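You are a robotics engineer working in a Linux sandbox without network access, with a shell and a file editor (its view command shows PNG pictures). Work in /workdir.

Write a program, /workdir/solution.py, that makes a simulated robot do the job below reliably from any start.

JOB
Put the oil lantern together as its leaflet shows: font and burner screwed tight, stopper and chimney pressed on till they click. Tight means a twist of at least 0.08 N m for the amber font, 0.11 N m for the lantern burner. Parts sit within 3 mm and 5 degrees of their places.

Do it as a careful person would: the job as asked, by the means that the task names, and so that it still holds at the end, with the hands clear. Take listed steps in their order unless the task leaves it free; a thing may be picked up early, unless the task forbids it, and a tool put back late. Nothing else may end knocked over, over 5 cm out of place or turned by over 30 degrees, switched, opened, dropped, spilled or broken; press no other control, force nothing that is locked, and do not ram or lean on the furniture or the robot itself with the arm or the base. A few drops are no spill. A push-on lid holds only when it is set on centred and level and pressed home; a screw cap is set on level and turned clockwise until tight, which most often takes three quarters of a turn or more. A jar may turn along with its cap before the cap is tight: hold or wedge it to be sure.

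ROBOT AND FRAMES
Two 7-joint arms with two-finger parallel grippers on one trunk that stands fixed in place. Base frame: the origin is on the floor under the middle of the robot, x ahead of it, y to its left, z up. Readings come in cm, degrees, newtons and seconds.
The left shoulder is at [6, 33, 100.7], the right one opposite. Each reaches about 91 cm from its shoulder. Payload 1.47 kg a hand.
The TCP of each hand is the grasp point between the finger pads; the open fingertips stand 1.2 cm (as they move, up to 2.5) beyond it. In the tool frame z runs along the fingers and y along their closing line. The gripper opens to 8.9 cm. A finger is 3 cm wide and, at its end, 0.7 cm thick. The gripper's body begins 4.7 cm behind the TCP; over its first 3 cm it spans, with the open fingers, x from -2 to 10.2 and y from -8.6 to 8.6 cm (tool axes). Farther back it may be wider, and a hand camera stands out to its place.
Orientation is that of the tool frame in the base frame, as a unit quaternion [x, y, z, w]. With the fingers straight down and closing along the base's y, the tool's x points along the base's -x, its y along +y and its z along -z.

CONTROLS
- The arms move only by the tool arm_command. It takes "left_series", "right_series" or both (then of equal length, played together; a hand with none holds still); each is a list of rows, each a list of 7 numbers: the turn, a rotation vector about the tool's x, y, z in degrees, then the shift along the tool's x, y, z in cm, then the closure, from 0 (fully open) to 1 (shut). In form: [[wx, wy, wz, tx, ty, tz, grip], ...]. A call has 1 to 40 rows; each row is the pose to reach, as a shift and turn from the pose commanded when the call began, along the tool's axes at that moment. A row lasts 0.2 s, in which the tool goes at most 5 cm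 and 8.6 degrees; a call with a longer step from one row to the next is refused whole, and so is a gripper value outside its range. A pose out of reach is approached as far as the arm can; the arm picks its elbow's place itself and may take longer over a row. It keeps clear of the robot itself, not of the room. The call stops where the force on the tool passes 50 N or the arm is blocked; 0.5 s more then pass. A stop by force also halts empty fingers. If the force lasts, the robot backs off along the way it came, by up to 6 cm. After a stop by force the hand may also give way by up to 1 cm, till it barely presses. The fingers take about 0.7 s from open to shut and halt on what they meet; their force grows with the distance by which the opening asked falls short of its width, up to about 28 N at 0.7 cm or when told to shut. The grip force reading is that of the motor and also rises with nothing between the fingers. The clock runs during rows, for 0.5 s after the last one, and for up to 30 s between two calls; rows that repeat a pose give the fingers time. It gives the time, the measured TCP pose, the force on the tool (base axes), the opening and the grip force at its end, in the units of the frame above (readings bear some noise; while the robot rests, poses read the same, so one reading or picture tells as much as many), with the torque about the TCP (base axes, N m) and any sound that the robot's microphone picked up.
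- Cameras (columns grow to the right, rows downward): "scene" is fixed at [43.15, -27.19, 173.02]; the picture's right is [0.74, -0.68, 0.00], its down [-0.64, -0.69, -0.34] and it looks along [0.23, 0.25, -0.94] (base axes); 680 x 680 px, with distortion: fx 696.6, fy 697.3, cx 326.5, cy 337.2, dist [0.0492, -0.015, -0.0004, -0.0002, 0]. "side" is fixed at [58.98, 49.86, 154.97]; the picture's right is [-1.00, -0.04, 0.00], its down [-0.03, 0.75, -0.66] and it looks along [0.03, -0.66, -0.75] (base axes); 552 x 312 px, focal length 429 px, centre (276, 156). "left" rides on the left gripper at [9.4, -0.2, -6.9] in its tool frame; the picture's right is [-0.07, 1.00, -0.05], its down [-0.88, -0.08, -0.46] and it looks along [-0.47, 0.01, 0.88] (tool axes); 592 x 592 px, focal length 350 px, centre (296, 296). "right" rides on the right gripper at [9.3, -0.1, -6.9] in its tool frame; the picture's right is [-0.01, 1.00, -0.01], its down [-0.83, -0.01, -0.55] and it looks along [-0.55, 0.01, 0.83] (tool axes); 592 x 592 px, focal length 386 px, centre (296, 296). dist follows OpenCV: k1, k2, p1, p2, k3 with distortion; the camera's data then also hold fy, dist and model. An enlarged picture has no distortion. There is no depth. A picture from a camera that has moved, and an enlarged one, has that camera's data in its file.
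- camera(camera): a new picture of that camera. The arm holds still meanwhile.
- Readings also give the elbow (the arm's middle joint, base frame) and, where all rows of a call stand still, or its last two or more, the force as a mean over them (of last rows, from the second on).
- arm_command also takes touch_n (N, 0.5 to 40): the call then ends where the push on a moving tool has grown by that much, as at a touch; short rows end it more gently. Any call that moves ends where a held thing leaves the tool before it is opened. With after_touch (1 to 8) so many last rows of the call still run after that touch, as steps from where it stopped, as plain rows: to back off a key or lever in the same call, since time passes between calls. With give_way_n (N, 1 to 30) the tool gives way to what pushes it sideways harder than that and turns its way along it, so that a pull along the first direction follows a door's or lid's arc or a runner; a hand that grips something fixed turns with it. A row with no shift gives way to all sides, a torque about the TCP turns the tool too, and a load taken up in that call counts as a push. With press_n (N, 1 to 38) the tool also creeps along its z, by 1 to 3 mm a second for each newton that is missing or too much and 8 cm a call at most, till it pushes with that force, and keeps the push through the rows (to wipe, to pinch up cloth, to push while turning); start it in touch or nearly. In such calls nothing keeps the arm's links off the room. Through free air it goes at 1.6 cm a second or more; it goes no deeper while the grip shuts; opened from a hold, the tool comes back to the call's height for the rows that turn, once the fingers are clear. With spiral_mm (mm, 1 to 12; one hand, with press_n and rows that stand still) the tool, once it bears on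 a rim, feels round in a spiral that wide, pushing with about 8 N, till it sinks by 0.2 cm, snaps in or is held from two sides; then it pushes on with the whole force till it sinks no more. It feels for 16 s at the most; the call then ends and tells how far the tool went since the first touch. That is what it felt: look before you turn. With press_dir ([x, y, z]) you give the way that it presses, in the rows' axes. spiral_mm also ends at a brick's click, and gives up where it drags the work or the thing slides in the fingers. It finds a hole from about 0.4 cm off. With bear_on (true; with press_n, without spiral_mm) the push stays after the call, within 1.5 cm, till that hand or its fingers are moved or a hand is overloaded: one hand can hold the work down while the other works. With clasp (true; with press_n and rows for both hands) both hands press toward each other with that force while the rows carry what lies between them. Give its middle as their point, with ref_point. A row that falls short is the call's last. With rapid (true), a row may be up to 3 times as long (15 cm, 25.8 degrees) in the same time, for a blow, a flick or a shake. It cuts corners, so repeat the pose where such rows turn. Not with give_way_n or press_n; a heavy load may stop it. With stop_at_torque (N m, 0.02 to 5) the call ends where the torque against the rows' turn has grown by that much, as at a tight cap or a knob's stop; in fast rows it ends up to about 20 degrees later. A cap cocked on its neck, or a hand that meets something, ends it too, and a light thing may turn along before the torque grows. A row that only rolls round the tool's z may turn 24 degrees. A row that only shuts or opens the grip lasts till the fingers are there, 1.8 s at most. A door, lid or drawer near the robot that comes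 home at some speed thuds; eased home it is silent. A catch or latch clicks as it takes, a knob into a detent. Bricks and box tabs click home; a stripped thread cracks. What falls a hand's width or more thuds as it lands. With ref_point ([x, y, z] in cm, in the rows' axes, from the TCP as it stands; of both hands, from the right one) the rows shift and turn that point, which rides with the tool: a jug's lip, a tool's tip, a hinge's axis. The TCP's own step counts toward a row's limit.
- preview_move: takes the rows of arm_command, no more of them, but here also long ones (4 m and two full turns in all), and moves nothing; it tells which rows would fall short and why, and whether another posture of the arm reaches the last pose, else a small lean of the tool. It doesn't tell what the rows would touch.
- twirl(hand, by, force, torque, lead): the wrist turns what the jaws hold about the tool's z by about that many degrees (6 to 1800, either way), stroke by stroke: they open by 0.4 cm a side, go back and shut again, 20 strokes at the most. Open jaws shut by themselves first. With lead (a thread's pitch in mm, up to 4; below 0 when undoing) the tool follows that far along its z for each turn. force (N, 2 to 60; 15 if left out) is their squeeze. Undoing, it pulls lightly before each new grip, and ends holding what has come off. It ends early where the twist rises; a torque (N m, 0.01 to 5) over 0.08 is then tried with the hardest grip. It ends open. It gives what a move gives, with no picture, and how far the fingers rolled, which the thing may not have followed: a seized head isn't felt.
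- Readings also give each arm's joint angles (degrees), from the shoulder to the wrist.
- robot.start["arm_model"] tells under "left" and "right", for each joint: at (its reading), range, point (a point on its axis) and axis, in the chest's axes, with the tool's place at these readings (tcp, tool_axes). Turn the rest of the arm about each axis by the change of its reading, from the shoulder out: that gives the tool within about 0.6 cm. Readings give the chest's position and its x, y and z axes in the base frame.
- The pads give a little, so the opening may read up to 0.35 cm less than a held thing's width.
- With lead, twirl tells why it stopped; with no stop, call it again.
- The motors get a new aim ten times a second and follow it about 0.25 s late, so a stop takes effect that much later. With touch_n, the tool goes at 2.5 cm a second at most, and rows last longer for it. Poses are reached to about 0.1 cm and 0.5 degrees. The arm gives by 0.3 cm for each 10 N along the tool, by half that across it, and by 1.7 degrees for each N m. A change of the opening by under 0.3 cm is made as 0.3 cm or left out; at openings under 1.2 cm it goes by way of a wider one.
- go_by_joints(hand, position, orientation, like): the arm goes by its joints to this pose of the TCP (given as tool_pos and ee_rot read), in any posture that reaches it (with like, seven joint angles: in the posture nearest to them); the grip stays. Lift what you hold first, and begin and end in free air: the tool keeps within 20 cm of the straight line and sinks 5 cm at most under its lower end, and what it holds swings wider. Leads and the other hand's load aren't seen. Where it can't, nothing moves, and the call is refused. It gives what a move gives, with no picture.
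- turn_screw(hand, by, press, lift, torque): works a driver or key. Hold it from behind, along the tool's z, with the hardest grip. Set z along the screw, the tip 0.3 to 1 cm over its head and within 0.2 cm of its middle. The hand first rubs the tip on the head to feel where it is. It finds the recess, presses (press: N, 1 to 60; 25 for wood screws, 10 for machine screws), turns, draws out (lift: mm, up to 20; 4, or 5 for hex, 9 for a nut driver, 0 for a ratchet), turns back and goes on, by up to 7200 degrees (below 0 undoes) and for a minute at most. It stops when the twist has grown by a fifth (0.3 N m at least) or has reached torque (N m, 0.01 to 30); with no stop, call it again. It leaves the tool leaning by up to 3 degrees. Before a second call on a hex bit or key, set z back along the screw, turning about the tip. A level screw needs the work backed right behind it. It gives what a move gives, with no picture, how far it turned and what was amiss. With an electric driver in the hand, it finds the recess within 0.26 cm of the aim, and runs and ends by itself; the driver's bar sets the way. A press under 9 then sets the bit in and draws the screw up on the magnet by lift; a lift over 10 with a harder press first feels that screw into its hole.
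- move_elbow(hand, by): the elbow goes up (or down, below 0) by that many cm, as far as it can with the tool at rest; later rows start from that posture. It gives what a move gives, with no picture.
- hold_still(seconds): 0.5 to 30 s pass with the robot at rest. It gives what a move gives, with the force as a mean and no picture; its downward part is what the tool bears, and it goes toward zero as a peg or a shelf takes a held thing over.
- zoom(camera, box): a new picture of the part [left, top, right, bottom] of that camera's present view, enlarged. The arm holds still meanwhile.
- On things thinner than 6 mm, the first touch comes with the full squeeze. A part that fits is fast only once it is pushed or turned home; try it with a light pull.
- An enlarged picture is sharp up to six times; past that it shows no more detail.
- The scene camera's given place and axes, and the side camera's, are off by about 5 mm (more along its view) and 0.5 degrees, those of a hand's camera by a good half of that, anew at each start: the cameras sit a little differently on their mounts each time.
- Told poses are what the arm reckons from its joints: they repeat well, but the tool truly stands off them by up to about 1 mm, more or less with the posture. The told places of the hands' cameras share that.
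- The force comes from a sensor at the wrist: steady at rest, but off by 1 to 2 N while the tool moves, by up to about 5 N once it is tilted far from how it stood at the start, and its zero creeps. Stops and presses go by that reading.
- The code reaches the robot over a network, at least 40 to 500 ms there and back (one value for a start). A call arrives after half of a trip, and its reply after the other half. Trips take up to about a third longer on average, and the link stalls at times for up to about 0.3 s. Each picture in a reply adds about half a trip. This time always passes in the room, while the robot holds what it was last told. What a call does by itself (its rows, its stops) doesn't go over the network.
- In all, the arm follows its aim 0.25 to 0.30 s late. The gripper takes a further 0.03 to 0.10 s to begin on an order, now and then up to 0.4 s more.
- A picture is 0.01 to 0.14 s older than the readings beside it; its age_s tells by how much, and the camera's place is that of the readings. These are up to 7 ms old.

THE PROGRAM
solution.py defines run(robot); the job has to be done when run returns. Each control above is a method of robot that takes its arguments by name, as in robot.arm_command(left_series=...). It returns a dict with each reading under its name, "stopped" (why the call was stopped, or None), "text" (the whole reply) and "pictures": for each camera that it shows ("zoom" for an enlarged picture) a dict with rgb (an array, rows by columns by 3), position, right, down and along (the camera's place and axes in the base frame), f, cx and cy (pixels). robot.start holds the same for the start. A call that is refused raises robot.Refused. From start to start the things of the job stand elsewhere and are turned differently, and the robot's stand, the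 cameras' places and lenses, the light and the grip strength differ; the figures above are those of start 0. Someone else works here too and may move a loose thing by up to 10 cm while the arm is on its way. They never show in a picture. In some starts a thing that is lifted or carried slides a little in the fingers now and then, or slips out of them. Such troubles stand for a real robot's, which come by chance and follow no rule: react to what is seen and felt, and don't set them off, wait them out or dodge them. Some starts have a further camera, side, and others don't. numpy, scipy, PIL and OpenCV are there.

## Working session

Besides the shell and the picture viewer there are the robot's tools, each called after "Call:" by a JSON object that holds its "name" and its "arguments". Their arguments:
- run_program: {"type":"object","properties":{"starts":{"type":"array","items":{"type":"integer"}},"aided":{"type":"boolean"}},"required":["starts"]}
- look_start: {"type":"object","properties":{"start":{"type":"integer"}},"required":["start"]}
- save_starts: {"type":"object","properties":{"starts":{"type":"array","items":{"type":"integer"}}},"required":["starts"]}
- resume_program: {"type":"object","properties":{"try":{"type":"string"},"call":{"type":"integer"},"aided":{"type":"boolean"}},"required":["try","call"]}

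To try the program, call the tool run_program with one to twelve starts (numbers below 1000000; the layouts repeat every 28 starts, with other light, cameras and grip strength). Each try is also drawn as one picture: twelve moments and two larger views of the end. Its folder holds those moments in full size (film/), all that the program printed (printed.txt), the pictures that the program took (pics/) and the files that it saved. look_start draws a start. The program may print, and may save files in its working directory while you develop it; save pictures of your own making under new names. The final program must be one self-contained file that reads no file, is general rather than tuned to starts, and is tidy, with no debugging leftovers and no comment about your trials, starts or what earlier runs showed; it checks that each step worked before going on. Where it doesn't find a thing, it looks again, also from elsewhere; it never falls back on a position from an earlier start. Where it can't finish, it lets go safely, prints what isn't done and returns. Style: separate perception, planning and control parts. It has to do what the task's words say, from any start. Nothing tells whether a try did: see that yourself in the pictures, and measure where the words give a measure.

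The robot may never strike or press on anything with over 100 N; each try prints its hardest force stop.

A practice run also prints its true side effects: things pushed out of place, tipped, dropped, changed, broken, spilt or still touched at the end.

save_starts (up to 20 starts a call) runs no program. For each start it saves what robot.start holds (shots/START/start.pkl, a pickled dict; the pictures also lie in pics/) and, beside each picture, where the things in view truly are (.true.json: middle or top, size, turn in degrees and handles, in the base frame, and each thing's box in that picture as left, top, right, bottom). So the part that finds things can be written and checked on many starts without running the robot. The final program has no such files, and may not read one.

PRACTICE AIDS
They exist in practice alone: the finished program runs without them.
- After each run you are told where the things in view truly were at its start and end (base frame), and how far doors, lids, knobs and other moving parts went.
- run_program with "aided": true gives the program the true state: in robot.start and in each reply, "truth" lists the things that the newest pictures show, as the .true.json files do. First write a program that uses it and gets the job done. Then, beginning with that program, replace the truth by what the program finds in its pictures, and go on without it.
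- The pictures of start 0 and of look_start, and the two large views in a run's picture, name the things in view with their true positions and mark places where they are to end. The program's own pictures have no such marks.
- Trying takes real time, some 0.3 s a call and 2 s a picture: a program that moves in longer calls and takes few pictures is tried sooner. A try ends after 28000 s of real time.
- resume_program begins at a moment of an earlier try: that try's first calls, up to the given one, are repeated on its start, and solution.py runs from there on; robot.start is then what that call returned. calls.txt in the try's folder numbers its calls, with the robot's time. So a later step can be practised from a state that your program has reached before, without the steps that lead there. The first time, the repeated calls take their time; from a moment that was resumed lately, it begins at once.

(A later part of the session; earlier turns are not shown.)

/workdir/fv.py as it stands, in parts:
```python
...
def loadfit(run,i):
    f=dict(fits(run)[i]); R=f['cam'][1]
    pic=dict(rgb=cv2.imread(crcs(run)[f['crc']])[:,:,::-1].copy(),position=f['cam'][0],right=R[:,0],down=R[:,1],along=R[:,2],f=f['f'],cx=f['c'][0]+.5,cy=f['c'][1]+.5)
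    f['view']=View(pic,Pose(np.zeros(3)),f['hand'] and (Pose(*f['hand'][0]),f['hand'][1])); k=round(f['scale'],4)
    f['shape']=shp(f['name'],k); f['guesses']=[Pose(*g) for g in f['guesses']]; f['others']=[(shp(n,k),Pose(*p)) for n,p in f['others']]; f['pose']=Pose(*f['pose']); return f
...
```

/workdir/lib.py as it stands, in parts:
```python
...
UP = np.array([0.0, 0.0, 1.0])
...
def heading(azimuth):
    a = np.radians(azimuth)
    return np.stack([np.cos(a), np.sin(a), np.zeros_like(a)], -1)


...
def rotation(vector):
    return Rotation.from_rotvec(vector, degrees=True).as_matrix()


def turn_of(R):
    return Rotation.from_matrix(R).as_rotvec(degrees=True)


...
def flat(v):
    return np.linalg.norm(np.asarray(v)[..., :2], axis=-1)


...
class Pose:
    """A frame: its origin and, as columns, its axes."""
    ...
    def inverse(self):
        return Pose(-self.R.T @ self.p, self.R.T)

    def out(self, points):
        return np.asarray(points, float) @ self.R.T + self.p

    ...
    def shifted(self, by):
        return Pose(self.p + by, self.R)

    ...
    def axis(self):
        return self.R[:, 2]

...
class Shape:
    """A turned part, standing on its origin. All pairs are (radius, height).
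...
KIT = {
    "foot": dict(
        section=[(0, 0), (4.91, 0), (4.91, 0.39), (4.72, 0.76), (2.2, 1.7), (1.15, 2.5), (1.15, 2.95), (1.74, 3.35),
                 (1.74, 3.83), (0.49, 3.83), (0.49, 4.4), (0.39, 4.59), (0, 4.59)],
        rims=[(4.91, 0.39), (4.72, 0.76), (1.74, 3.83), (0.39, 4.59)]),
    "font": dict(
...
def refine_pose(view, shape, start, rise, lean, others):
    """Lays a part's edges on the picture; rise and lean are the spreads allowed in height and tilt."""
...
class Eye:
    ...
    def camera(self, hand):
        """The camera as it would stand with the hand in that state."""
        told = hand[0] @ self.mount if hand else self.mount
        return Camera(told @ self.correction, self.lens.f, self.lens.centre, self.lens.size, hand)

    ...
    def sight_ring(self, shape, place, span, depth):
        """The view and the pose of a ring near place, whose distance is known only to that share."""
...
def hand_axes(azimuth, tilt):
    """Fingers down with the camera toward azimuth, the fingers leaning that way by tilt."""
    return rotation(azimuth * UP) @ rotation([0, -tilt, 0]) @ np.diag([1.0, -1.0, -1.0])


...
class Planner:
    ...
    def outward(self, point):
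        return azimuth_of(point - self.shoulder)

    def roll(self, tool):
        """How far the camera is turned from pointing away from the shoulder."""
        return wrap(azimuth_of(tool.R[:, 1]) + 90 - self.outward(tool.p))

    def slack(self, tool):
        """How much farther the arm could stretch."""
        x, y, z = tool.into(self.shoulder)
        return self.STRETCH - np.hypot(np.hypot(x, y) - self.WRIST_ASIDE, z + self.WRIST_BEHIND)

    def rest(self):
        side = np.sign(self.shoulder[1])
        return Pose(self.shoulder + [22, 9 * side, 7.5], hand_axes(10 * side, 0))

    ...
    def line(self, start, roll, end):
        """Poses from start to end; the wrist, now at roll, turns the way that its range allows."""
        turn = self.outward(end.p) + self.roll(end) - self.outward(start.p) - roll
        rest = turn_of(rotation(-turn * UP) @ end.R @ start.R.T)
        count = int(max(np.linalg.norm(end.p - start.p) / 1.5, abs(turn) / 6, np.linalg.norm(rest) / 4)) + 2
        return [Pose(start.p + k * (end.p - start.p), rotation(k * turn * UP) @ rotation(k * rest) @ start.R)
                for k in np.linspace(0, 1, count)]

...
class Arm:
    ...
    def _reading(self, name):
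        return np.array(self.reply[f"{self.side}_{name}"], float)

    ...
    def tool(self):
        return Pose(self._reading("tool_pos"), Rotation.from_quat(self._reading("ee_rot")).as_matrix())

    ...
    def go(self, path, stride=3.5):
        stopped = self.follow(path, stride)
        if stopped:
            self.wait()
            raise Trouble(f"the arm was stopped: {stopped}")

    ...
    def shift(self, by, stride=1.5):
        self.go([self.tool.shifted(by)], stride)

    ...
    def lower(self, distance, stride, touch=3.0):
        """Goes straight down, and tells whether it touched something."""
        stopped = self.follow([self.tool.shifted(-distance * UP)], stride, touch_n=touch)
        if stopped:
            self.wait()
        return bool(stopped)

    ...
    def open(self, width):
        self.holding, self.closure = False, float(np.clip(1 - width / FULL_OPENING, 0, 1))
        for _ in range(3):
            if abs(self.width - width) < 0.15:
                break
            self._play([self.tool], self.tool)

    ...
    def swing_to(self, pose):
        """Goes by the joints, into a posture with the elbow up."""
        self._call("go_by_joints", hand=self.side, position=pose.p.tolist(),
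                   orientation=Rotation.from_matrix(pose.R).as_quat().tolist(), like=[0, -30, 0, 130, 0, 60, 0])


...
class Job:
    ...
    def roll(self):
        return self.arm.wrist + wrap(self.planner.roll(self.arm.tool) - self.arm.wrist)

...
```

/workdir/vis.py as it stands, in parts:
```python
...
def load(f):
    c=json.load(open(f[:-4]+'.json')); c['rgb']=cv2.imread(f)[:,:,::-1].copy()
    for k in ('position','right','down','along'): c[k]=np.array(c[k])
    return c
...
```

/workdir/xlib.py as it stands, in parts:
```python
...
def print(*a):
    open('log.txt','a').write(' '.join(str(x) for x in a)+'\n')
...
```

```bash
cd /workdir && ./lg
```

```text
/workdir/runs/017_start0
97 134.3 s hold_still
go 7.8 [-1.4  1.2  0.9] [0.183 0.128 0.135] [-5.4 15.4 26.4 96.6 -7.5 59.7  2.7]
 w 8.9 [-1.4  1.2  0.9] [0.183 0.128 0.135] [-5.4 15.4 26.4 96.6 -7.5 59.7  2.7]
 w 10.0 [-1.4  1.2  0.9] [0.183 0.128 0.135] [-5.4 15.4 26.4 96.6 -7.5 59.7  2.7]
 w 11.1 [-1.5  1.2  0.9] [0.183 0.128 0.135] [-5.4 15.4 26.4 96.6 -7.5 59.7  2.7]
 w 12.2 [-1.5  1.2  0.9] [0.183 0.128 0.135] [-5.4 15.4 26.4 96.6 -7.5 59.7  2.7]
 w 13.3 [-1.4  1.2  0.9] [0.183 0.128 0.135] [-5.4 15.4 26.4 96.6 -7.5 59.7  2.7]
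move [0. 0. 0.] 14.7 [0. 0. 0.] [0. 0. 0.] [-5.4 15.4 26.4 96.6 -7.5 59.7  2.7]
    w 15.8 [0. 0. 0.] [0. 0. 0.] [-5.4 15.4 26.4 96.6 -7.5 59.7  2.7]
    w 16.9 [0. 0. 0.] [0. 0. 0.] [-5.4 15.4 26.4 96.6 -7.5 59.7  2.7]
move [0. 0. 0.] 18.4 [ 0.  -0.1  0. ] [0. 0. 0.] [-5.4 15.4 26.4 96.6 -7.5 59.7  2.7]
    w 19.5 [ 0.  -0.1  0. ] [0. 0. 0.] [-5.4 15.4 26.4 96.6 -7.5 59.7  2.7]
    w 20.6 [ 0.  -0.1  0. ] [0. 0. 0.] [-5.4 15.4 26.4 96.6 -7.5 59.7  2.7]
move [0.3 0.  0. ] 22.0 [-0.3  0.   0. ] [0. 0. 0.] [-5.4 15.4 26.4 96.6 -7.5 59.7  2.7]
    w 23.1 [-0.3  0.   0. ] [0. 0. 0.] [-5.4 15.4 26.4 96.6 -7.5 59.7  2.7]
    w 24.2 [-0.3 -0.1  0. ] [0. 0. 0.] [-5.4 15.4 26.4 96.6 -7.5 59.7  2.7]
move [0.3 0.  0. ] 25.6 [-0.7  0.   0. ] [0. 0. 0.] [-5.4 15.4 26.4 96.6 -7.5 59.7  2.7]
    w 26.7 [-0.7  0.   0. ] [0. 0. 0.] [-5.4 15.4 26.4 96.6 -7.5 59.7  2.7]
    w 27.8 [-0.7  0.   0. ] [0. 0. 0.] [-5.4 15.4 26.4 96.6 -7.5 59.7  2.7]
move [0.3 0.  0. ] 29.2 [-0.4  0.1  0. ] [0. 0. 0.] [-5.4 15.5 26.4 96.4 -7.6 59.8  2.7]
    w 30.3 [-0.4  0.1  0.1] [0. 0. 0.] [-5.4 15.5 26.4 96.4 -7.6 59.8  2.7]
    w 31.4 [-0.4  0.1  0.1] [0. 0. 0.] [-5.4 15.5 26.4 96.4 -7.6 59.8  2.7]
move [-0.3  0.   0. ] 32.9 [-0.1  0.1  0.1] [0. 0. 0.] [-5.4 15.5 26.4 96.4 -7.6 59.8  2.7]
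    w 34.0 [-0.1  0.1  0.1] [0. 0. 0.] [-5.4 15.5 26.4 96.4 -7.6 59.8  2.7]
    w 35.1 [-0.1  0.1  0.1] [0. 0. 0.] [-5.4 15.5 26.4 96.4 -7.6 59.8  2.7]
move [-0.3  0.   0. ] 36.5 [0.2 0.1 0.1] [0. 0. 0.] [-5.4 15.5 26.4 96.4 -7.6 59.8  2.7]
    w 37.6 [0.2 0.1 0.1] [0. 0. 0.] [-5.4 15.5 26.4 96.4 -7.6 59.8  2.7]
    w 38.7 [0.2 0.1 0.1] [0. 0. 0.] [-5.4 15.5 26.4 96.4 -7.6 59.8  2.7]
move [0.  0.5 0. ] 40.1 [ 0.2 -0.4  0.1] [0. 0. 0.] [-5.4 15.5 26.4 96.4 -7.6 59.8  2.7]
    w 41.2 [ 0.2 -0.4  0.1] [0. 0. 0.] [-5.4 15.5 26.4 96.4 -7.6 59.8  2.7]
    w 42.3 [ 0.2 -0.4  0.1] [0. 0. 0.] [-5.4 15.5 26.4 96.4 -7.6 59.8  2.7]
move [ 0.  -0.5  0. ] 43.7 [0.2 0.1 0.1] [0. 0. 0.] [-5.4 15.5 26.4 96.4 -7.6 59.8  2.7]
    w 44.8 [0.2 0.1 0.1] [0. 0. 0.] [-5.4 15.5 26.4 96.4 -7.6 59.8  2.7]
    w 45.9 [0.2 0.1 0.1] [0. 0. 0.] [-5.4 15.5 26.4 96.4 -7.6 59.8  2.7]
move [ 0.   0.  -0.5] 47.3 [0.2 0.1 0.6] [0. 0. 0.] [-5.4 15.5 26.4 96.4 -7.6 59.8  2.7]
    w 48.4 [0.2 0.1 0.6] [0. 0. 0.] [-5.4 15.5 26.4 96.4 -7.6 59.8  2.7]
    w 49.5 [0.2 0.1 0.6] [0. 0. 0.] [-5.4 15.5 26.4 96.4 -7.6 59.8  2.7]
move [ 0.   0.  -0.5] 51.0 [ 0.4  0.1 -0. ] [0. 0. 0.] [-5.4 15.5 26.4 96.5 -7.6 59.6  2.7]
    w 52.1 [0.4 0.1 0.1] [0. 0. 0.] [-5.4 15.5 26.4 96.5 -7.6 59.6  2.7]
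    w 53.2 [ 0.4  0.1 -0. ] [0. 0. 0.] [-5.4 15.5 26.4 96.5 -7.6 59.6  2.7]
move [0.  0.  0.5] 54.6 [ 0.4  0.1 -0.4] [0. 0. 0.] [-5.4 15.5 26.4 96.5 -7.6 59.6  2.7]
    w 55.7 [ 0.4  0.1 -0.4] [0. 0. 0.] [-5.4 15.5 26.4 96.5 -7.6 59.6  2.7]
    w 56.8 [ 0.4  0.1 -0.5] [0. 0. 0.] [-5.4 15.5 26.4 96.5 -7.6 59.6  2.7]
move [1. 0. 0.] 58.2 [-0.6  0.1 -0.4] [0. 0. 0.] [-5.4 15.5 26.4 96.5 -7.6 59.6  2.7]
    w 59.3 [-0.6  0.1 -0.4] [0. 0. 0.] [-5.4 15.5 26.4 96.5 -7.6 59.6  2.7]
    w 60.4 [-0.6  0.1 -0.4] [0. 0. 0.] [-5.4 15.5 26.4 96.5 -7.6 59.6  2.7]
move [-1.  0.  0.] 61.8 [ 0.4  0.1 -0.4] [0. 0. 0.] [-5.4 15.5 26.4 96.5 -7.6 59.6  2.7]
    w 62.9 [ 0.4  0.1 -0.4] [0. 0. 0.] [-5.4 15.5 26.4 96.5 -7.6 59.6  2.7]
    w 64.0 [ 0.4  0.1 -0.4] [0. 0. 0.] [-5.4 15.5 26.4 96.5 -7.6 59.6  2.7]
move [ 0.  0. -3.] 65.4 [0.5 0.2 0.2] [0. 0. 0.] [-5.4 15.6 26.3 96.8 -7.7 59.3  2.8]
    w 66.5 [0.5 0.2 0.4] [0. 0. 0.] [-5.4 15.6 26.3 96.7 -7.7 59.3  2.8]
    w 67.7 [0.5 0.2 0.4] [0. 0. 0.] [-5.4 15.6 26.3 96.7 -7.7 59.3  2.8]
move [ 0.  0. -3.] 69.1 [0.8 0.2 0.1] [0. 0. 0.] [-5.3 15.8 26.3 97.1 -7.8 58.8  2.8]
    w 70.2 [0.8 0.3 0.3] [0. 0. 0.] [-5.3 15.8 26.3 97.1 -7.8 58.8  2.8]
    w 71.3 [0.8 0.3 0.3] [0. 0. 0.] [-5.3 15.8 26.3 97.1 -7.8 58.8  2.8]
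move [ 0.5  0.  -3. ] 72.7 [ 0.3  0.3 -0.4] [0. 0. 0.] [-5.3 15.9 26.2 97.5 -7.8 58.3  2.9]
    w 73.8 [ 0.3  0.3 -0.1] [0. 0. 0.] [-5.3 15.9 26.2 97.5 -7.8 58.3  2.9]
    w 74.9 [ 0.3  0.3 -0.2] [0. 0. 0.] [-5.3 15.9 26.2 97.5 -7.8 58.3  2.9]
move [-0.5  0.  -3. ] 76.3 [ 0.4  0.5 -0.3] [0. 0. 0.] [-5.3 15.9 26.2 97.9 -7.9 57.8  2.9]
    w 77.4 [ 0.4  0.5 -0.2] [0. 0. 0.] [-5.3 15.9 26.2 97.9 -7.9 57.8  2.9]
    w 78.5 [ 0.4  0.5 -0.2] [0. 0. 0.] [-5.3 15.9 26.2 97.9 -7.9 57.8  2.9]
move [ 0.   0.5 -3. ] 80.0 [0.5 0.  0.6] [0. 0. 0.] [-5.3 16.  26.2 98.2 -7.9 57.5  3. ]
    w 81.1 [0.5 0.  0.6] [0. 0. 0.] [-5.3 16.  26.2 98.2 -7.9 57.5  3. ]
    w 82.2 [0.5 0.  0.6] [0. 0. 0.] [-5.3 16.  26.2 98.2 -7.9 57.5  3. ]
move [ 0.  -0.5 -3. ] 83.6 [ 0.  -0.6  0.1] [0. 0. 0.] [-5.4 16.  26.1 98.8 -7.9 56.9  2.9]
    w 84.7 [ 0.  -0.5  0.1] [0. 0. 0.] [-5.3 16.  26.1 98.8 -7.9 56.9  2.9]
    w 85.8 [ 0.  -0.5  0.1] [0. 0. 0.] [-5.3 16.  26.1 98.8 -7.9 56.9  2.9]
move [ 0.  0. 20.] 87.2 [-0.2  0.   0.2] [0. 0. 0.] [-5.2 15.4 26.2 96.3 -7.5 60.   2.7]
    w 88.3 [-0.1  0.   0.1] [0. 0. 0.] [-5.2 15.4 26.2 96.3 -7.5 60.   2.7]
    w 89.4 [-0.1  0.   0.1] [0. 0. 0.] [-5.2 15.4 26.2 96.3 -7.5 60.   2.7]
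move [  0.   0. -20.] 90.8 [ 0.3  0.2 -0.1] [0. 0. 0.] [-5.1 16.1 25.9 98.6 -7.9 57.   3. ]
    w 91.9 [0.3 0.2 0.2] [0. 0. 0.] [-5.1 16.1 25.9 98.6 -7.9 57.   3. ]
    w 93.0 [0.3 0.2 0.1] [0. 0. 0.] [-5.1 16.1 25.9 98.6 -7.9 57.   3. ]
move [30.  0.  0.] 94.4 [ 0.1  0.  -0.2] [0. 0. 0.] [ -3.7  22.   24.9  90.7 -10.1  59.4   3.1]
    w 95.5 [ 0.  -0.1 -0. ] [0. 0. 0.] [ -3.7  22.   24.9  90.8 -10.1  59.4   3.1]
    w 96.7 [ 0.  -0.1 -0. ] [0. 0. 0.] [ -3.7  22.   24.9  90.7 -10.1  59.4   3.1]
move [-30.   0.   0.] 98.1 [ 0.3 -0.2 -0.4] [ 0.02  -0.112 -0.002] [-4.9 16.1 25.6 98.7 -7.8 56.9  2.9]
    w 99.2 [ 0.4 -0.1 -0.4] [0. 0. 0.] [-4.9 16.1 25.6 98.6 -7.8 56.9  2.9]
    w 100.3 [ 0.4 -0.1 -0.4] [0. 0. 0.] [-4.9 16.1 25.6 98.6 -7.8 56.9  2.9]
go 105.1 [-0.7  0.3  0.5] [-0.113 -0.158  0.039] [ -24.5   25.5   42.5   87.6   10.4   85.5 -115. ]
 w 106.2 [-0.7  0.2  0.4] [-0.14  -0.145 -0.061] [ -24.5   25.4   42.5   87.6   10.4   85.5 -115. ]
 w 107.3 [-0.7  0.2  0.4] [-0.14  -0.145 -0.061] [ -24.5   25.4   42.5   87.6   10.4   85.5 -115. ]
 w 108.4 [-0.7  0.2  0.4] [-0.14  -0.145 -0.061] [ -24.5   25.4   42.5   87.6   10.4   85.5 -115. ]
 w 109.5 [-0.7  0.2  0.4] [-0.14  -0.145 -0.061] [ -24.5   25.4   42.5   87.6   10.4   85.5 -115. ]
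 w 110.6 [-0.7  0.2  0.4] [-0.14  -0.145 -0.061] [ -24.5   25.4   42.5   87.6   10.4   85.5 -115. ]
go 118.4 [ 0.3 -0.3 -0.1] [-0.081  0.081  0.162] [-16.4  11.5  40.3 100.4  -7.9  71.  115.8]
 w 119.5 [ 0.3 -0.3 -0.1] [-0.081  0.081  0.162] [-16.5  11.5  40.3 100.4  -7.9  71.  115.7]
 w 120.6 [ 0.3 -0.2 -0.1] [-0.081  0.081  0.162] [-16.5  11.5  40.3 100.4  -7.9  71.  115.7]
 w 121.8 [ 0.3 -0.3 -0.1] [-0.081  0.081  0.162] [-16.5  11.5  40.3 100.4  -7.9  71.  115.7]
 w 122.8 [ 0.4 -0.3 -0.1] [-0.081  0.081  0.162] [-16.5  11.5  40.3 100.4  -7.9  71.  115.7]
 w 124.0 [ 0.3 -0.3 -0.1] [-0.081  0.081  0.162] [-16.5  11.5  40.3 100.4  -7.9  71.  115.7]
go 128.8 [ 0.2 -0.7 -0.3] [ 0.12  -0.115  0.009] [-28.8   2.   49.5 112.8  -1.9  55.7   1.5]
 w 129.9 [ 0.1 -0.6 -0.3] [ 0.12  -0.115  0.009] [-28.7   2.   49.5 112.8  -1.9  55.7   1.5]
 w 131.0 [ 0.1 -0.6 -0.3] [ 0.12  -0.115  0.009] [-28.7   2.   49.5 112.8  -1.9  55.7   1.5]
 w 132.1 [ 0.1 -0.6 -0.3] [ 0.12  -0.115  0.009] [-28.7   2.   49.5 112.8  -1.9  55.7   1.5]
 w 133.2 [ 0.1 -0.6 -0.3] [ 0.12  -0.115  0.009] [-28.7   2.   49.5 112.8  -1.9  55.7   1.5]
 w 134.3 [ 0.1 -0.6 -0.3] [ 0.12  -0.115  0.009] [-28.7   2.   49.5 112.8  -1.9  55.7   1.5]
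```

```bash
cd /workdir
cat > e2.py <<'EOF'

import pickle
def L(*a):
    with np.printoptions(precision=2, suppress=True, linewidth=200):
        open('log.txt','a').write(' '.join(str(x) for x in a)+'\n')
def run(robot):
    J=Job(robot)
    for hand in J.hands:
        hand.arm.shift(max(0.0, hand.planner.rest().p[2] - hand.arm.tool.p[2]) * UP, 3.5)
        hand.arm.swing_to(hand.planner.rest())
    T={t['name']:t for t in robot.camera(camera='scene')['truth']}
    t=T['shade ring']; ring=np.array([*t['centre'][:2],t['foot_top_z'][0]])
    hand = min(J.hands, key=lambda hand: flat(ring - hand.arm.shoulder))
    A,E,P=hand.arm,hand.eye,hand.planner; J.arm,J.eye,J.planner=A,E,P
    shape=Shape(1.0,**KIT['ring']); out=[]
    o=P.outward(ring)
    def at(x,y,d,roll,tilt,bank=0):
        R=hand_axes(o,tilt)@rotation([bank,0,0])@rotation([0,0,roll]); return Pose(ring-R@[x,y,d],R)
    for a in [(0,0,30,0,12),(0,0,18,0,12),(0,11,20,0,12),(0,-11,20,0,12),(8,0,20,0,12),(-9,0,20,0,12),(0,0,20,-60,12),(0,0,20,-120,12),(0,0,20,60,12),(0,0,20,120,12),(0,0,20,0,-8),(0,0,24,0,42),(0,0,23,0,15,28),(0,0,23,0,15,-28),(0,0,20,0,12)]:
        pose=at(*a)
        if P.slack(pose)<0.5: L('skip',a); continue
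        A.go(P.line(A.tool,J.roll(),pose))
        try: view,seen=E.sight_ring(shape,ring,1.5,0.06)
        except Lost: L('lost',a); continue
        r=view.pose.inverse()@seen
        out.append((a,view.told.p,view.told.R,r.p,r.R,A._reading('joint angles'),A.tool.p,A.tool.R))
    pickle.dump((out,T,A.side,robot.start['arm_model'],robot.start['chest position']),open('cal.pkl','wb'))
    for pose in (at(0,0,20,40,10),at(4,4,22,-50,25)):
        side=heading(P.outward(pose.p)+90)
        A.go(P.line(A.tool,J.roll(),pose.shifted(UP))+[pose.shifted(.7*UP+.3*side),pose]); s=[(A.tool.p-pose.p)*10]
        for i in range(4):
            A.go([pose.shifted(.7*UP+.3*side),pose],0.5); s.append((A.tool.p-pose.p)*10)
        A.lower(.4,.07); s.append((A.tool.p-pose.p)*10)
        L(*s,turn_of(A.tool.R@pose.R.T))
EOF
cat lib.py e2.py > solution.py
```

```text
(no output)
```

Call:
{"name": "run_program", "arguments": {"starts": [0,1,2,3,4,19], "aided": true}}

```text
start 0: the program ran to its end; ended at 107 s after 47 calls; force stops 0; side effects: none; picture: runs/018_start0/film.png
truly, at the start (base frame, cm): lantern foot middle [73.2, -10.7, 76.0], turned -137.0 degrees; shade ring middle [56.2, -11.7, 75.6], turned -106.0 degrees; round wick middle [59.4, 1.4, 75.9], turned -154.0 degrees; flame spreader middle [62.4, -1.5, 75.4], turned 145.0 degrees; opal shade middle [71.5, -25.7, 77.9], turned -116.0 degrees; amber font middle [79.2, 3.9, 77.3], turned 104.0 degrees; filler stopper middle [56.8, 11.8, 75.0], turned -60.0 degrees; lantern burner middle [58.5, 6.8, 76.8], turned -67.0 degrees; glass chimney middle [58.5, -28.6, 80.2], turned -174.0 degrees; burner holder middle [59.6, 5.1, 74.3], turned -67.0 degrees; red peg light middle [58.6,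 23.8, 75.7], turned -169.0 degrees; yellow peg light middle [58.0, 26.9, 75.7], turned -169.0 degrees; blue peg light middle [62.1, 24.4, 75.7], turned -169.0 degrees; red peg light middle [57.5, 30.0, 75.7], turned -169.0 degrees; red peg light middle [61.5, 27.6, 75.7], turned -169.0 degrees; blue peg light middle [56.9, 33.2, 75.7], turned -169.0 degrees
truly, at the end (base frame, cm): lantern foot middle [73.2, -10.7, 76.0], turned -137.0 degrees; shade ring middle [56.2, -11.7, 75.6], turned -106.0 degrees; round wick middle [59.4, 1.4, 75.9], turned -154.0 degrees; flame spreader middle [62.4, -1.5, 75.4], turned 145.0 degrees; opal shade middle [71.5, -25.7, 77.9], turned -116.0 degrees; amber font middle [79.2, 3.9, 77.3], turned 104.0 degrees; filler stopper middle [56.8, 11.8, 75.0], turned -60.0 degrees; lantern burner middle [58.5, 6.8, 76.8], turned -67.0 degrees; glass chimney middle [58.5, -28.6, 80.2], turned -174.0 degrees; burner holder middle [59.6, 5.1, 74.3], turned -67.0 degrees; yellow peg light middle [56.3, 36.3, 75.7], turned -169.0 degrees; blue peg light middle [56.9, 33.2, 75.7], turned -169.0 degrees

start 1: the program ran to its end; ended at 135 s after 47 calls; force stops 0; side effects: none; picture: runs/018_start1/film.png
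truly, at the start (base frame, cm): lantern foot middle [70.5, -16.9, 75.6], turned -107.0 degrees; shade ring middle [52.3, -17.2, 75.2], turned -75.0 degrees; round wick middle [53.5, -1.0, 75.5], turned -70.0 degrees; flame spreader middle [55.0, -4.3, 74.9], turned 8.0 degrees; opal shade middle [69.1, -31.0, 77.5], turned -107.0 degrees; amber font middle [75.5, 5.9, 76.9], turned -179.0 degrees; filler stopper middle [57.0, 10.4, 74.5], turned -157.0 degrees; lantern burner middle [55.9, 5.1, 76.4], turned -98.0 degrees; glass chimney middle [58.7, -33.2, 79.9], turned -159.0 degrees; burner holder middle [56.0, 3.0, 73.8], turned -98.0 degrees; red peg light middle [57.3, 16.8, 75.3], turned 175.0 degrees; yellow peg light middle [57.6, 20.1, 75.3], turned 175.0 degrees; blue peg light middle [60.9, 16.5, 75.3], turned 175.0 degrees; red peg light middle [61.2, 19.7, 75.3], turned 175.0 degrees; red peg light middle [57.9, 23.3, 75.3], turned 175.0 degrees; yellow peg light middle [61.5, 23.0, 75.3], turned 175.0 degrees
truly, at the end (base frame, cm): lantern foot middle [70.5, -16.9, 75.6], turned -107.0 degrees; shade ring middle [52.3, -17.2, 75.2], turned -75.0 degrees; round wick middle [53.5, -1.0, 75.5], turned -70.0 degrees; flame spreader middle [55.0, -4.3, 74.9], turned 8.0 degrees; opal shade middle [69.1, -31.0, 77.5], turned -107.0 degrees; amber font middle [75.5, 5.9, 76.9], turned -179.0 degrees; filler stopper middle [57.0, 10.4, 74.5], turned -157.0 degrees; lantern burner middle [55.9, 5.1, 76.4], turned -98.0 degrees; glass chimney middle [58.7, -33.2, 79.9], turned -159.0 degrees; burner holder middle [56.0, 3.0, 73.8], turned -98.0 degrees

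start 2: the program ran to its end; ended at 105 s after 47 calls; force stops 0; side effects: none; picture: runs/018_start2/film.png
truly, at the start (base frame, cm): lantern foot middle [71.2, -3.3, 75.8], turned -110.0 degrees; shade ring middle [53.4, 8.9, 75.4], turned -137.0 degrees; round wick middle [68.5, 20.3, 75.7], turned -68.0 degrees; flame spreader middle [66.4, 18.3, 75.1], turned 42.0 degrees; opal shade middle [47.9, -15.6, 77.7], turned -141.0 degrees; amber font middle [83.6, 15.8, 77.1], turned 114.0 degrees; filler stopper middle [76.7, 29.0, 74.7], turned -146.0 degrees; lantern burner middle [72.7, 25.4, 76.6], turned -136.0 degrees; glass chimney middle [45.4, 2.0, 80.1], turned 119.0 degrees; lantern leaflet middle [81.2, -20.8, 87.0], turned -137.0 degrees
truly, at the end (base frame, cm): lantern foot middle [71.2, -3.3, 75.8], turned -110.0 degrees; shade ring middle [53.4, 8.9, 75.4], turned -137.0 degrees; round wick middle [68.5, 20.3, 75.7], turned -68.0 degrees; flame spreader middle [66.4, 18.3, 75.1], turned 42.0 degrees; opal shade middle [47.9, -15.6, 77.7], turned -141.0 degrees; amber font middle [83.6, 15.8, 77.1], turned 114.0 degrees; filler stopper middle [76.7, 29.0, 74.7], turned -146.0 degrees; lantern burner middle [72.7, 25.4, 76.6], turned -136.0 degrees; glass chimney middle [45.4, 2.0, 80.1], turned 119.0 degrees; burner holder middle [71.6, 23.7, 74.0], turned -134.0 degrees

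start 3: the program ran to its end; ended at 115 s after 47 calls; force stops 0; side effects: none; picture: runs/018_start3/film.png
truly, at the start (base frame, cm): lantern foot middle [70.1, -11.6, 76.0], turned -71.0 degrees; shade ring middle [54.6, -12.3, 75.5], turned -109.0 degrees; round wick middle [58.7, 6.6, 75.9], turned 134.0 degrees; flame spreader middle [57.7, 2.2, 75.3], turned -1.0 degrees; opal shade middle [77.2, -31.3, 77.8], turned -98.0 degrees; amber font middle [74.2, 7.1, 77.2], turned 140.0 degrees; filler stopper middle [59.1, 16.2, 75.0], turned 16.0 degrees; lantern burner middle [58.2, 11.1, 76.7], turned -96.0 degrees; glass chimney middle [57.7, -26.5, 80.0], turned -177.0 degrees; burner holder middle [58.4, 9.2, 74.2], turned -96.0 degrees; blue peg light middle [56.6, 28.6, 75.9], turned 149.0 degrees; red peg light middle [53.2, 30.5, 75.9], turned 149.0 degrees; red peg light middle [58.4, 31.5, 75.9], turned 149.0 degrees; yellow peg light middle [55.0, 33.5, 75.9], turned 149.0 degrees; yellow peg light middle [60.1, 34.5, 75.9], turned 149.0 degrees; red peg light middle [56.8, 36.5, 75.9], turned 149.0 degrees
truly, at the end (base frame, cm): lantern foot middle [70.1, -11.6, 76.0], turned -71.0 degrees; shade ring middle [54.6, -12.3, 75.5], turned -109.0 degrees; round wick middle [58.7, 6.6, 75.9], turned 134.0 degrees; flame spreader middle [57.7, 2.2, 75.3], turned -1.0 degrees; opal shade middle [77.2, -31.3, 77.8], turned -98.0 degrees; amber font middle [74.2, 7.1, 77.2], turned 140.0 degrees; filler stopper middle [59.1, 16.2, 75.0], turned 16.0 degrees; lantern burner middle [58.2, 11.1, 76.7], turned -96.0 degrees; glass chimney middle [57.7, -26.5, 80.0], turned -177.0 degrees; burner holder middle [58.4,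 9.2, 74.2], turned -96.0 degrees; red peg light middle [53.2, 30.5, 75.9], turned 149.0 degrees; yellow peg light middle [55.0, 33.5, 75.9], turned 149.0 degrees; red peg light middle [56.8, 36.5, 75.9], turned 149.0 degrees; blue peg light middle [58.6, 39.5, 75.9], turned 149.0 degrees

start 4: the program ran to its end; ended at 103 s after 47 calls; force stops 0; side effects: none; picture: runs/018_start4/film.png
truly, at the start (base frame, cm): lantern foot middle [75.4, -13.8, 76.3], turned -112.0 degrees; shade ring middle [58.9, -14.1, 75.9], turned -114.0 degrees; round wick middle [58.2, 1.4, 76.2], turned 106.0 degrees; flame spreader middle [59.8, -3.1, 75.6], turned -118.0 degrees; opal shade middle [72.9, 10.5, 78.2], turned -103.0 degrees; amber font middle [68.4, -28.9, 77.6], turned -177.0 degrees; filler stopper middle [57.1, 11.2, 75.3], turned -5.0 degrees; lantern burner middle [57.7, 5.9, 77.1], turned -71.0 degrees; glass chimney middle [56.4, -28.7, 80.5], turned 161.0 degrees; red peg light middle [63.4, 25.0, 76.1], turned 176.0 degrees; burner holder middle [58.4, 4.1, 74.5], turned -79.0 degrees; yellow peg light middle [63.6, 28.3, 76.1], turned 176.0 degrees; blue peg light middle [67.1, 24.7, 76.1], turned 176.0 degrees; red peg light middle [63.8, 31.6, 76.1], turned 176.0 degrees; red peg light middle [67.3, 28.0, 76.1], turned 176.0 degrees; blue peg light middle [64.1, 34.9, 76.1], turned 176.0 degrees
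truly, at the end (base frame, cm): lantern foot middle [75.4, -13.8, 76.3], turned -112.0 degrees; shade ring middle [58.9, -14.1, 75.9], turned -114.0 degrees; round wick middle [58.2, 1.4, 76.2], turned 106.0 degrees; flame spreader middle [59.8, -3.1, 75.6], turned -118.0 degrees; opal shade middle [72.9, 10.5, 78.2], turned -103.0 degrees; amber font middle [68.4, -28.9, 77.6], turned -177.0 degrees; filler stopper middle [57.1, 11.2, 75.3], turned -5.0 degrees; lantern burner middle [57.7, 5.9, 77.1], turned -71.0 degrees; glass chimney middle [56.4, -28.7, 80.5], turned 161.0 degrees; burner holder middle [58.4, 4.1, 74.5], turned -79.0 degrees

start 19: the program ran to its end; ended at 110 s after 47 calls; force stops 0; side effects: none; picture: runs/018_start19/film.png
truly, at the start (base frame, cm): lantern foot middle [75.9, -15.7, 75.5], turned -116.0 degrees; shade ring middle [61.6, -11.8, 75.1], turned -102.0 degrees; round wick middle [63.3, 5.6, 75.4], turned -100.0 degrees; flame spreader middle [64.8, 2.9, 74.9], turned -88.0 degrees; opal shade middle [68.6, -31.5, 77.5], turned -90.0 degrees; amber font middle [75.3, 3.1, 76.8], turned 177.0 degrees; filler stopper middle [55.1, 14.1, 74.5], turned 32.0 degrees; lantern burner middle [58.4, 9.7, 76.3], turned -49.0 degrees; glass chimney middle [56.6, -25.9, 79.9], turned 175.0 degrees; burner holder middle [60.0, 8.5, 73.7], turned -49.0 degrees; red peg light middle [62.5, 17.7, 75.3], turned -174.0 degrees; yellow peg light middle [62.1, 21.0, 75.3], turned -174.0 degrees; red peg light middle [61.8, 24.4, 75.3], turned -174.0 degrees; blue peg light middle [66.2, 18.1, 75.3], turned -174.0 degrees
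truly, at the end (base frame, cm): lantern foot middle [75.9, -15.7, 75.5], turned -116.0 degrees; shade ring middle [61.6, -11.8, 75.1], turned -102.0 degrees; round wick middle [63.3, 5.6, 75.4], turned -100.0 degrees; flame spreader middle [64.8, 2.9, 74.9], turned -88.0 degrees; opal shade middle [68.6, -31.5, 77.5], turned -90.0 degrees; amber font middle [75.3, 3.1, 76.8], turned 177.0 degrees; filler stopper middle [55.1, 14.1, 74.5], turned 32.0 degrees; lantern burner middle [58.4, 9.7, 76.3], turned -49.0 degrees; glass chimney middle [56.6, -25.9, 79.9], turned 175.0 degrees; burner holder middle [60.0, 8.5, 73.7], turned -49.0 degrees; red peg light middle [62.5, 17.7, 75.3], turned -174.0 degrees; blue peg light middle [66.2, 18.1, 75.3], turned -174.0 degrees; yellow peg light middle [62.1, 21.0, 75.3], turned -174.0 degrees
```

```bash
cd /workdir && tail -n 20 runs/018_*/log.txt; cat tr.py; python3 -c "
import pickle
o,T,s,m,c=pickle.load(open('runs/018_start0/cal.pkl','rb'))
print(o[0]); print(T['shade ring']); print(m[s])"
```

```text
==> runs/018_start0/log.txt <==
[-0.33  0.16 -0.06] [ 0.17 -0.24  0.04] [-0.03  0.46 -0.16] [ 0.27 -0.54  0.24] [-0.33  0.46  0.34] [-0.23  0.56 -3.86] [ 0.19  0.13 -0.05]
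[ 0.19 -0.92  0.43] [-0.51  0.18 -0.67] [ 0.49 -0.22 -0.07] [ 0.39 -0.02  0.43] [-0.21  0.78 -0.07] [-0.61  0.78 -4.37] [ 0.09 -0.46  0.15]

==> runs/018_start1/log.txt <==
[ 0.07 -0.5   0.14] [-0.33  0.3   0.14] [-0.13 -0.3  -0.46] [-0.03  0.3   0.54] [-0.03 -0.3  -0.56] [ 0.07 -0.   -3.96] [-0.12 -0.11  0.11]
[-0.24  0.22 -0.57] [ 0.16 -0.08 -0.47] [ 0.16 -0.18  0.63] [-0.14 -0.08  0.13] [ 0.06  0.22 -0.17] [ 0.36  0.42 -3.77] [-0.26 -0.09  0.26]

==> runs/018_start19/log.txt <==
[-0.45 -0.71 -0.56] [-0.45 -0.01  0.04] [0.55 0.39 0.64] [ 0.05 -0.01 -0.36] [-0.05 -0.11  0.04] [-0.25  0.29 -3.66] [-0.01  0.02 -0.08]
[ 0.22 -0.42  0.33] [-0.28 -0.12  0.53] [-0.08 -0.02 -0.47] [-0.08  0.68  0.13] [ 0.22 -0.32 -0.07] [ 0.32 -0.12 -3.97] [-0.14 -0.18  0.13]

==> runs/018_start2/log.txt <==
[-0.04 -0.53 -0.06] [-0.14  0.67  0.14] [-0.14 -0.23 -0.36] [0.26 0.17 0.04] [ 0.56 -0.33  0.24] [ 0.26  0.17 -4.06] [-0.05 -0.16 -0.37]
[-0.95 -0.37  0.93] [ 0.45 -0.07 -0.77] [ 0.05 -0.07  0.73] [0.35 0.23 0.23] [-0.15 -0.47 -0.77] [-0.25 -0.37 -3.97] [ 0.15 -0.01  0.26]

==> runs/018_start3/log.txt <==
[-0.44  0.   -0.56] [ 0.36 -0.4   0.04] [0.06 0.5  0.34] [-0.14 -0.3  -0.86] [-0.04  0.4   0.54] [ 0.16  0.4  -2.96] [ 0.51 -0.04  0.01]
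[-0.09 -0.75 -0.47] [-0.09 -0.15  0.03] [ 0.01  0.15 -0.37] [ 0.11 -0.35  0.53] [0.21 0.55 0.23] [ 0.51  0.75 -3.87] [ 0.01 -0.08 -0.14]

==> runs/018_start4/log.txt <==
[-0.6  -0.11  0.54] [ 0.    0.29 -0.06] [ 0.5  -0.51  0.04] [ 0.1  -0.01 -0.06] [-0.8  -0.11 -0.46] [-0.4   0.19 -3.96] [-0.03 -0.03 -0.26]
[-0.61  0.12 -0.37] [ 0.69 -0.28  0.63] [ 0.09  0.22 -0.47] [ 0.19 -0.38  0.63] [-0.51  0.42 -0.47] [-0.31  0.42 -4.57] [-0.1  -0.25 -0.24]
import json,glob,pickle
def truth(s):
    d={}
    for f in glob.glob(f'shots/{s}/pics/*.true.json'):
        for t in json.load(open(f))['things']:
            d[t['name']]=t
    return d
((0, 0, 30, 0, 12), array([ 57.38, -10.93, 111.73]), array([[ 0.3898147 , -0.85630968, -0.33878935],
       [-0.92087855, -0.36038754, -0.1486725 ],
       [ 0.00521424,  0.36993858, -0.92904158]]), array([  0.08073953, -13.08096362,  35.52175178]), array([[ 0.38985492, -0.92087484,  0.00163416],
       [-0.8519027 , -0.3599804 ,  0.38036286],
       [-0.34967832, -0.14967848, -0.92483589]]), array([ -7.4,  -9.6,  28.5, 119. ,   6.2,  57.7,  -5. ]), array([ 50.33, -14.02, 102.98]), array([[ 0.89801621,  0.39824165,  0.18700394],
       [ 0.38854814, -0.91726126,  0.0875335 ],
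       [ 0.20639096, -0.00594647, -0.97845154]]))
{'name': 'shade ring', 'centre': [56.2, -11.7, 75.6], 'size': [11.2, 11.2, 3.8], 'yaw': -106.0, 'tilt': 0, 'foot_top_z': [73.7, 77.5]}
{'at': [64.59, -31.7, -36.38, 122.81, -18.33, 83.73, -145.67], 'range': [[-175.0, 175.0], [-116.0, 118.0], [-175.0, 175.0], [-3.0, 181.0], [-175.0, 175.0], [-95.0, 178.0], [-175.0, 175.0]], 'point': [[6.0, -33.0, 0.0], [6.0, -33.0, 0.0], [-0.61, -46.91, 24.93], [3.75, -45.0, 27.15], [33.83, -27.27, 30.86], [33.83, -27.27, 30.86], [40.13, -22.95, 21.19]], 'axis': [[0.0, 0.0, 1.0], [-0.9032, 0.4292, 0.0], [-0.2255, -0.4747, 0.8508], [-0.5107, 0.8013, 0.3117], [0.8195, 0.5633, -0.1053], [-0.5665, 0.8241, -0.0012], [0.0039, 0.0012, -1.0]], 'slides': [False, False, False, False, False, False, False], 'tcp': [40.19, -22.93, 6.21], 'tool_axes': [[-1.0, -0.0031, -0.0039], [-0.0031, 1.0, 0.0012], [0.0039, 0.0012, -1.0]]}
```

```bash
cd /workdir && cat > t6.py <<'EOF'
from lib import *
import pickle
np.set_printoptions(precision=2,suppress=True,linewidth=220)
NOM={'shade ring':(11.13,3.73),'opal shade':(11.8,8.39),'glass chimney':(5.4,12.97),'amber font':(8.7,7.07),'lantern foot':(9.82,4.59)}
def load(s):
    o,T,side,m,c=pickle.load(open(f'runs/018_start{s}/cal.pkl','rb'))
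    return o,T,side,m,c
def solve(o):
    S=[(Pose(a[1],a[2]),Pose(a[3],a[4])) for a in o]
    def rings(x):
        c=Pose(x[:3],rotation(x[3:6])); return [t@c@Pose(s.p*x[6],s.R) for t,s in S]
    def err(x):
        R=rings(x)
        return np.concatenate([x[:3]/.3,x[3:6]/.5,x[10:]/.02,*[(r.p-x[7:10])/.03 for r in R],*[(r.axis[:2]-x[10:])/.002 for r in R]])
    f=least_squares(err,np.r_[np.zeros(6),1,S[0][0].out(S[0][1].p),0,0],loss='soft_l1',f_scale=2)
    x=f.x; R=rings(x)
    return x,np.array([r.p-x[7:10] for r in R])*10,np.degrees([r.axis[:2]-x[10:] for r in R])
if __name__=='__main__':
  for s in (0,1,2,3,4,19):
    o,T,*_=load(s); x,r,a=solve(o)
    k=sum(T[n]['size'][2] for n in NOM)/sum(v[1] for v in NOM.values())
    print(s,'scale %.4f true %.4f'%(x[6],k),'mount',x[:6],'ring',x[7:10]-[*T['shade ring']['centre'][:2],T['shade ring']['foot_top_z'][0]],'tilt',np.degrees(x[10:]))
    print(r.T.round(1)); print(np.linalg.norm(a,axis=1))
EOF
python3 t6.py
```

```text
0 scale 0.9991 true 1.0041 mount [ 0.01 -0.03  0.11 -0.34  0.01 -0.19] ring [0.13 0.1  0.13] tilt [-0.3  -0.01]
[[ 0.2 -0.1  0.1 -0.2  0.1  0.1 -0.2  0.  -0.  -0.1  0.3  0.2 -0.6  0.3 -0.2]
 [-0.4 -0.1  0.2 -0.  -0.2 -0.1 -0.3 -0.1 -0.   0.2 -0.2  0.6 -0.3  0.8  0.4]
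 [-0.1  0.3  0.2 -0.3 -0.3  0.  -0.2 -0.1  0.2  0.1 -0.3  0.6 -0.4  0.3  0.1]]
[0.04 0.14 0.03 0.06 0.1  0.04 0.12 0.04 0.04 0.01 0.05 0.07 0.12 0.16 0.1 ]
1 scale 1.0276 true 1.0340 mount [-0.26 -0.04  0.22 -0.01 -0.21  0.25] ring [-0.09 -0.09  0.08] tilt [0.08 0.03]
[[-0.2 -0.   0.1 -0.1 -0.1 -0.1 -0.   0.  -0.   0.   0.2 -0.2  0.1  0.2  0.1]
 [ 0.1 -0.1 -0.2  0.  -0.   0.2  0.2  0.1  0.  -0.   0.5 -0.2  0.  -0.5 -0.1]
 [ 0.  -0.1 -0.1  0.1 -0.4  0.  -0.1 -0.  -0.  -0.2  0.4 -0.5  0.6  0.1  0.2]]
[0.05 0.03 0.05 0.02 0.14 0.03 0.02 0.04 0.05 0.02 0.05 0.07 0.07 0.15 0.04]
2 scale 1.0322 true 1.0340 mount [ 0.12  0.17  0.22  0.13 -0.09 -0.37] ring [-0.04 -0.02  0.08] tilt [-0.04 -0.13]
[[ 0.1 -0.1 -0.3  0.4 -0.4  0.3  0.  -0.   0.2 -0.1  1.  -0.5  0.3 -1.4  0. ]
 [ 0.8 -0.3 -0.1 -0.1  0.1 -0.1 -0.   0.  -0.   0.   0.7 -2.1  0.1  0.2 -0.2]
 [-0.3  0.1 -0.1  0.3 -0.1  0.2  0.1  0.2 -0.2 -0.2  0.2  0.1  0.2 -0.6 -0. ]]
[0.09 0.07 0.05 0.06 0.06 0.03 0.04 0.05 0.06 0.04 0.12 0.22 0.05 0.22 0.06]
3 scale 0.9729 true 0.9769 mount [ 0.33 -0.17 -0.2  -0.07  0.1   0.34] ring [0.04 0.03 0.03] tilt [-0.02 -0.03]
[[ 0.   0.1  0.1  0.1  0.1  0.2 -0.1 -0.  -0.2 -0.1 -0.1 -0.   0.1  0.  -0.2]
 [ 0.2  0.1 -0.   0.  -0.   0.2  0.  -0.1  0.   0.1 -0.  -0.5  0.1 -0.1 -0. ]
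 [ 0.  -0.  -0.1  0.   0.1 -0.3 -0.  -0.   0.1  0.1  0.1 -0.1  0.1 -0.1 -0. ]]
[0.01 0.05 0.01 0.02 0.06 0.01 0.01 0.02 0.04 0.02 0.02 0.06 0.   0.03 0.03]
4 scale 1.0082 true 1.0095 mount [-0.02  0.08  0.87 -0.1  -0.18  0.15] ring [ 0.05 -0.11 -0.01] tilt [-0.02  0.01]
[[-0.1 -0.2  0.1 -0.1  0.1 -0.2  0.1 -0.1 -0.2 -0.  -0.1  0.1 -0.1  0.4  0.2]
 [-0.1  0.2  0.  -0.  -0.2 -0.1  0.  -0.1  0.1 -0.   0.   0.1 -0.3  0.2  0.1]
 [-0.   0.   0.  -0.1 -0.2  0.1  0.1 -0.3  0.1 -0.1 -0.  -0.1  0.4  0.   0.1]]
[0.02 0.04 0.02 0.01 0.05 0.03 0.03 0.06 0.08 0.02 0.03 0.01 0.06 0.04 0.04]
19 scale 1.0276 true 1.0340 mount [-0.13  0.09 -0.06 -0.03  0.01 -0.08] ring [ 0.03 -0.15  0.05] tilt [0.06 0.01]
[[-0.3 -0.1  0.1 -0.1  0.   0.1  0.1 -0.1 -0.  -0.1  0.1 -0.2  0.2  0.1  0. ]
 [ 0.4 -0.3 -0.1 -0.1 -0.1 -0.1 -0.2 -0.   0.1 -0.1 -0.2  0.3  0.3  0.1  0.1]
 [ 0.  -0.   0.1  0.1 -0.2  0.1  0.1 -0.4 -0.1 -0.2  0.3 -0.4  0.3  0.3  0. ]]
[0.06 0.03 0.05 0.03 0.01 0.04 0.01 0.01 0.06 0.05 0.06 0.07 0.04 0.04 0.04]
```

```bash
cd /workdir && cat > t7.py <<'EOF'
from t6 import *
from fv import *
for s in (0,19):
    x,_,_=solve(load(s)[0]); c=Pose(x[:3],rotation(x[3:6]))
    for i in range(6):
        f=loadfit(f'016_start{s}',i); v=f['view']
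        p,sh=refine_pose(v,f['shape'],f['pose'],2.,3.,())
        r=v.pose.inverse()@p; w=v.pose@c@Pose(r.p*x[6],r.R)
        r0=(v.pose@c).inverse()@Pose(x[7:10]); g=v.pose@Pose(r0.p/x[6],r0.R)
        p2,sh2=refine_pose(v,f['shape'],g,2.,3.,()); r=v.pose.inverse()@p2; w2=v.pose@c@Pose(r.p*x[6],r.R)
        print(s,i,'%.2f'%sh,(w.p-x[7:10])*10,np.degrees(w.axis[:2]-x[10:]),'| %.2f'%sh2,(w2.p-x[7:10])*10, v.pose.p)
EOF
python3 t7.py; grep -n -m14 -E '#|fit' runs/016_start0/log.txt | cut -c1-200; grep -h age_s runs/016_start0/pics/00[3-9]*.json | head -20 | cut -c1-200
```

```text
0 0 0.81 [ 0.067 -0.256 -0.283] [0.105 0.055] | 0.80 [ 0.068 -0.258 -0.284] [ 55.48 -11.89 104.68]
0 1 0.80 [0.479 0.47  0.17 ] [-0.054 -0.114] | 0.79 [0.478 0.469 0.17 ] [ 49.53  -3.82 103.9 ]
0 2 0.74 [ 0.183 -0.345 -0.252] [0.028 0.052] | 0.74 [ 0.18  -0.345 -0.252] [ 54.6  -18.21 102.06]
0 3 0.84 [0.058 1.208 0.64 ] [ 0.003 -0.105] | 0.49 [ 1.381  0.946 -1.609] [ 41.88 -17.75 103.58]
0 4 0.87 [-1.122  1.101 -1.619] [ 0.267 -0.161] | 0.64 [-1.22   0.83  -1.101] [ 57.09 -22.3  103.93]
0 5 0.75 [-1.121  0.398 -2.425] [ 0.277 -0.058] | 0.28 [ 0.47   0.099 -0.879] [ 50.45  -8.53 101.97]
19 0 0.81 [0.023 0.06  0.059] [0.08  0.067] | 0.81 [0.023 0.061 0.061] [ 60.71 -13.08 104.28]
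19 1 0.84 [-0.066 -0.283  0.158] [-0.044 -0.   ] | 0.84 [-0.066 -0.284  0.156] [ 54.37  -4.59 103.45]
19 2 0.78 [-0.153  0.096 -0.272] [ 0.05  -0.042] | 0.78 [-0.155  0.094 -0.266] [ 58.93 -18.31 101.6 ]
19 3 0.86 [ 0.038  0.05  -0.337] [-0.027 -0.027] | 0.86 [ 0.041  0.05  -0.341] [ 46.97 -18.08 103.23]
19 4 0.88 [-0.295 -0.045 -0.594] [ 0.049 -0.052] | 0.88 [-0.297 -0.046 -0.591] [ 62.22 -22.8  103.48]
19 5 0.80 [-0.233 -0.08  -0.557] [-0.013  0.058] | 0.79 [-0.235 -0.078 -0.555] [ 56.01  -8.48 101.55]
12:    #1 2.00 prepare/shift 7 [ 45.26   9.67 108.2 ] F [-0.1  0.2  0. ] M 0.00 w 8.87 j7 -149 
13:    #2 5.50 prepare/swing_to  [ 27.97  42.02 108.22] F [-0.1  0.2  0.4] M 0.00 w 8.87 j7 -13 
14:    #3 7.50 prepare/shift 7 [ 40.18 -22.98 108.18] F [ 0. -0.  0.] M 0.00 w 8.87 j7 145 
15:    #4 10.90 prepare/swing_to  [ 28.   -41.99 108.24] F [ 0.   0.1 -0.3] M 0.00 w 8.87 j7 12 
17:    #6 17.10 prepare/calibrate 16 [ 47.45 -15.44 102.28] F [0.  0.3 0.1] M 0.00 w 8.87 j7 8 
18:    #8 20.00 prepare/calibrate 8 [ 48.9  -14.82  95.54] F [0.2 0.2 0.2] M 0.01 w 8.87 j7 6 
19:  fit[0] sight_ring ring share 0.81 [ 56.52 -11.57  73.9 ] d [-0.08  0.03 -0.1 ] lean 0.52
21:    #10 24.60 prepare/calibrate 16 [46.52 -0.75 93.06] F [ 0.4 -0.2  0.1] M -0.01 w 8.87 j7 -125 
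22:  fit[1] sight_ring ring share 0.80 [ 56.48 -11.69  74.  ] d [-0.12 -0.09 -0.  ] lean 0.60
23:    #12 29.10 prepare/calibrate 16 [57.33 -9.3  95.08] F [0.  0.3 0. ] M 0.01 w 8.87 j7 -147 
24:  fit[2] sight_ring ring share 0.74 [ 56.28 -11.82  73.85] d [-0.32 -0.22 -0.15] lean 0.34
25:    #14 35.50 prepare/calibrate 25 [ 39.44 -18.82  92.24] F [-0.   0.3  0.3] M -0.01 w 8.87 j7 1 
26:  fit[3] sight_ring ring share 0.84 [ 56.49 -11.45  74.07] d [-0.11  0.15  0.07] lean 0.64
28:    #16 40.00 prepare/calibrate 16 [ 57.37 -26.55  93.07] F [0.  0.3 0.1] M 0.01 w 8.87 j7 84 
{"position": [43.15, -27.19, 173.02], "right": [0.7359, -0.6771, 0.0], "down": [-0.6368, -0.6921, -0.3398], "along": [0.2301, 0.2501, -0.9405], "f": 696.6, "cx": 326.5, "cy": 337.2, "fy": 697.3, "dist
```

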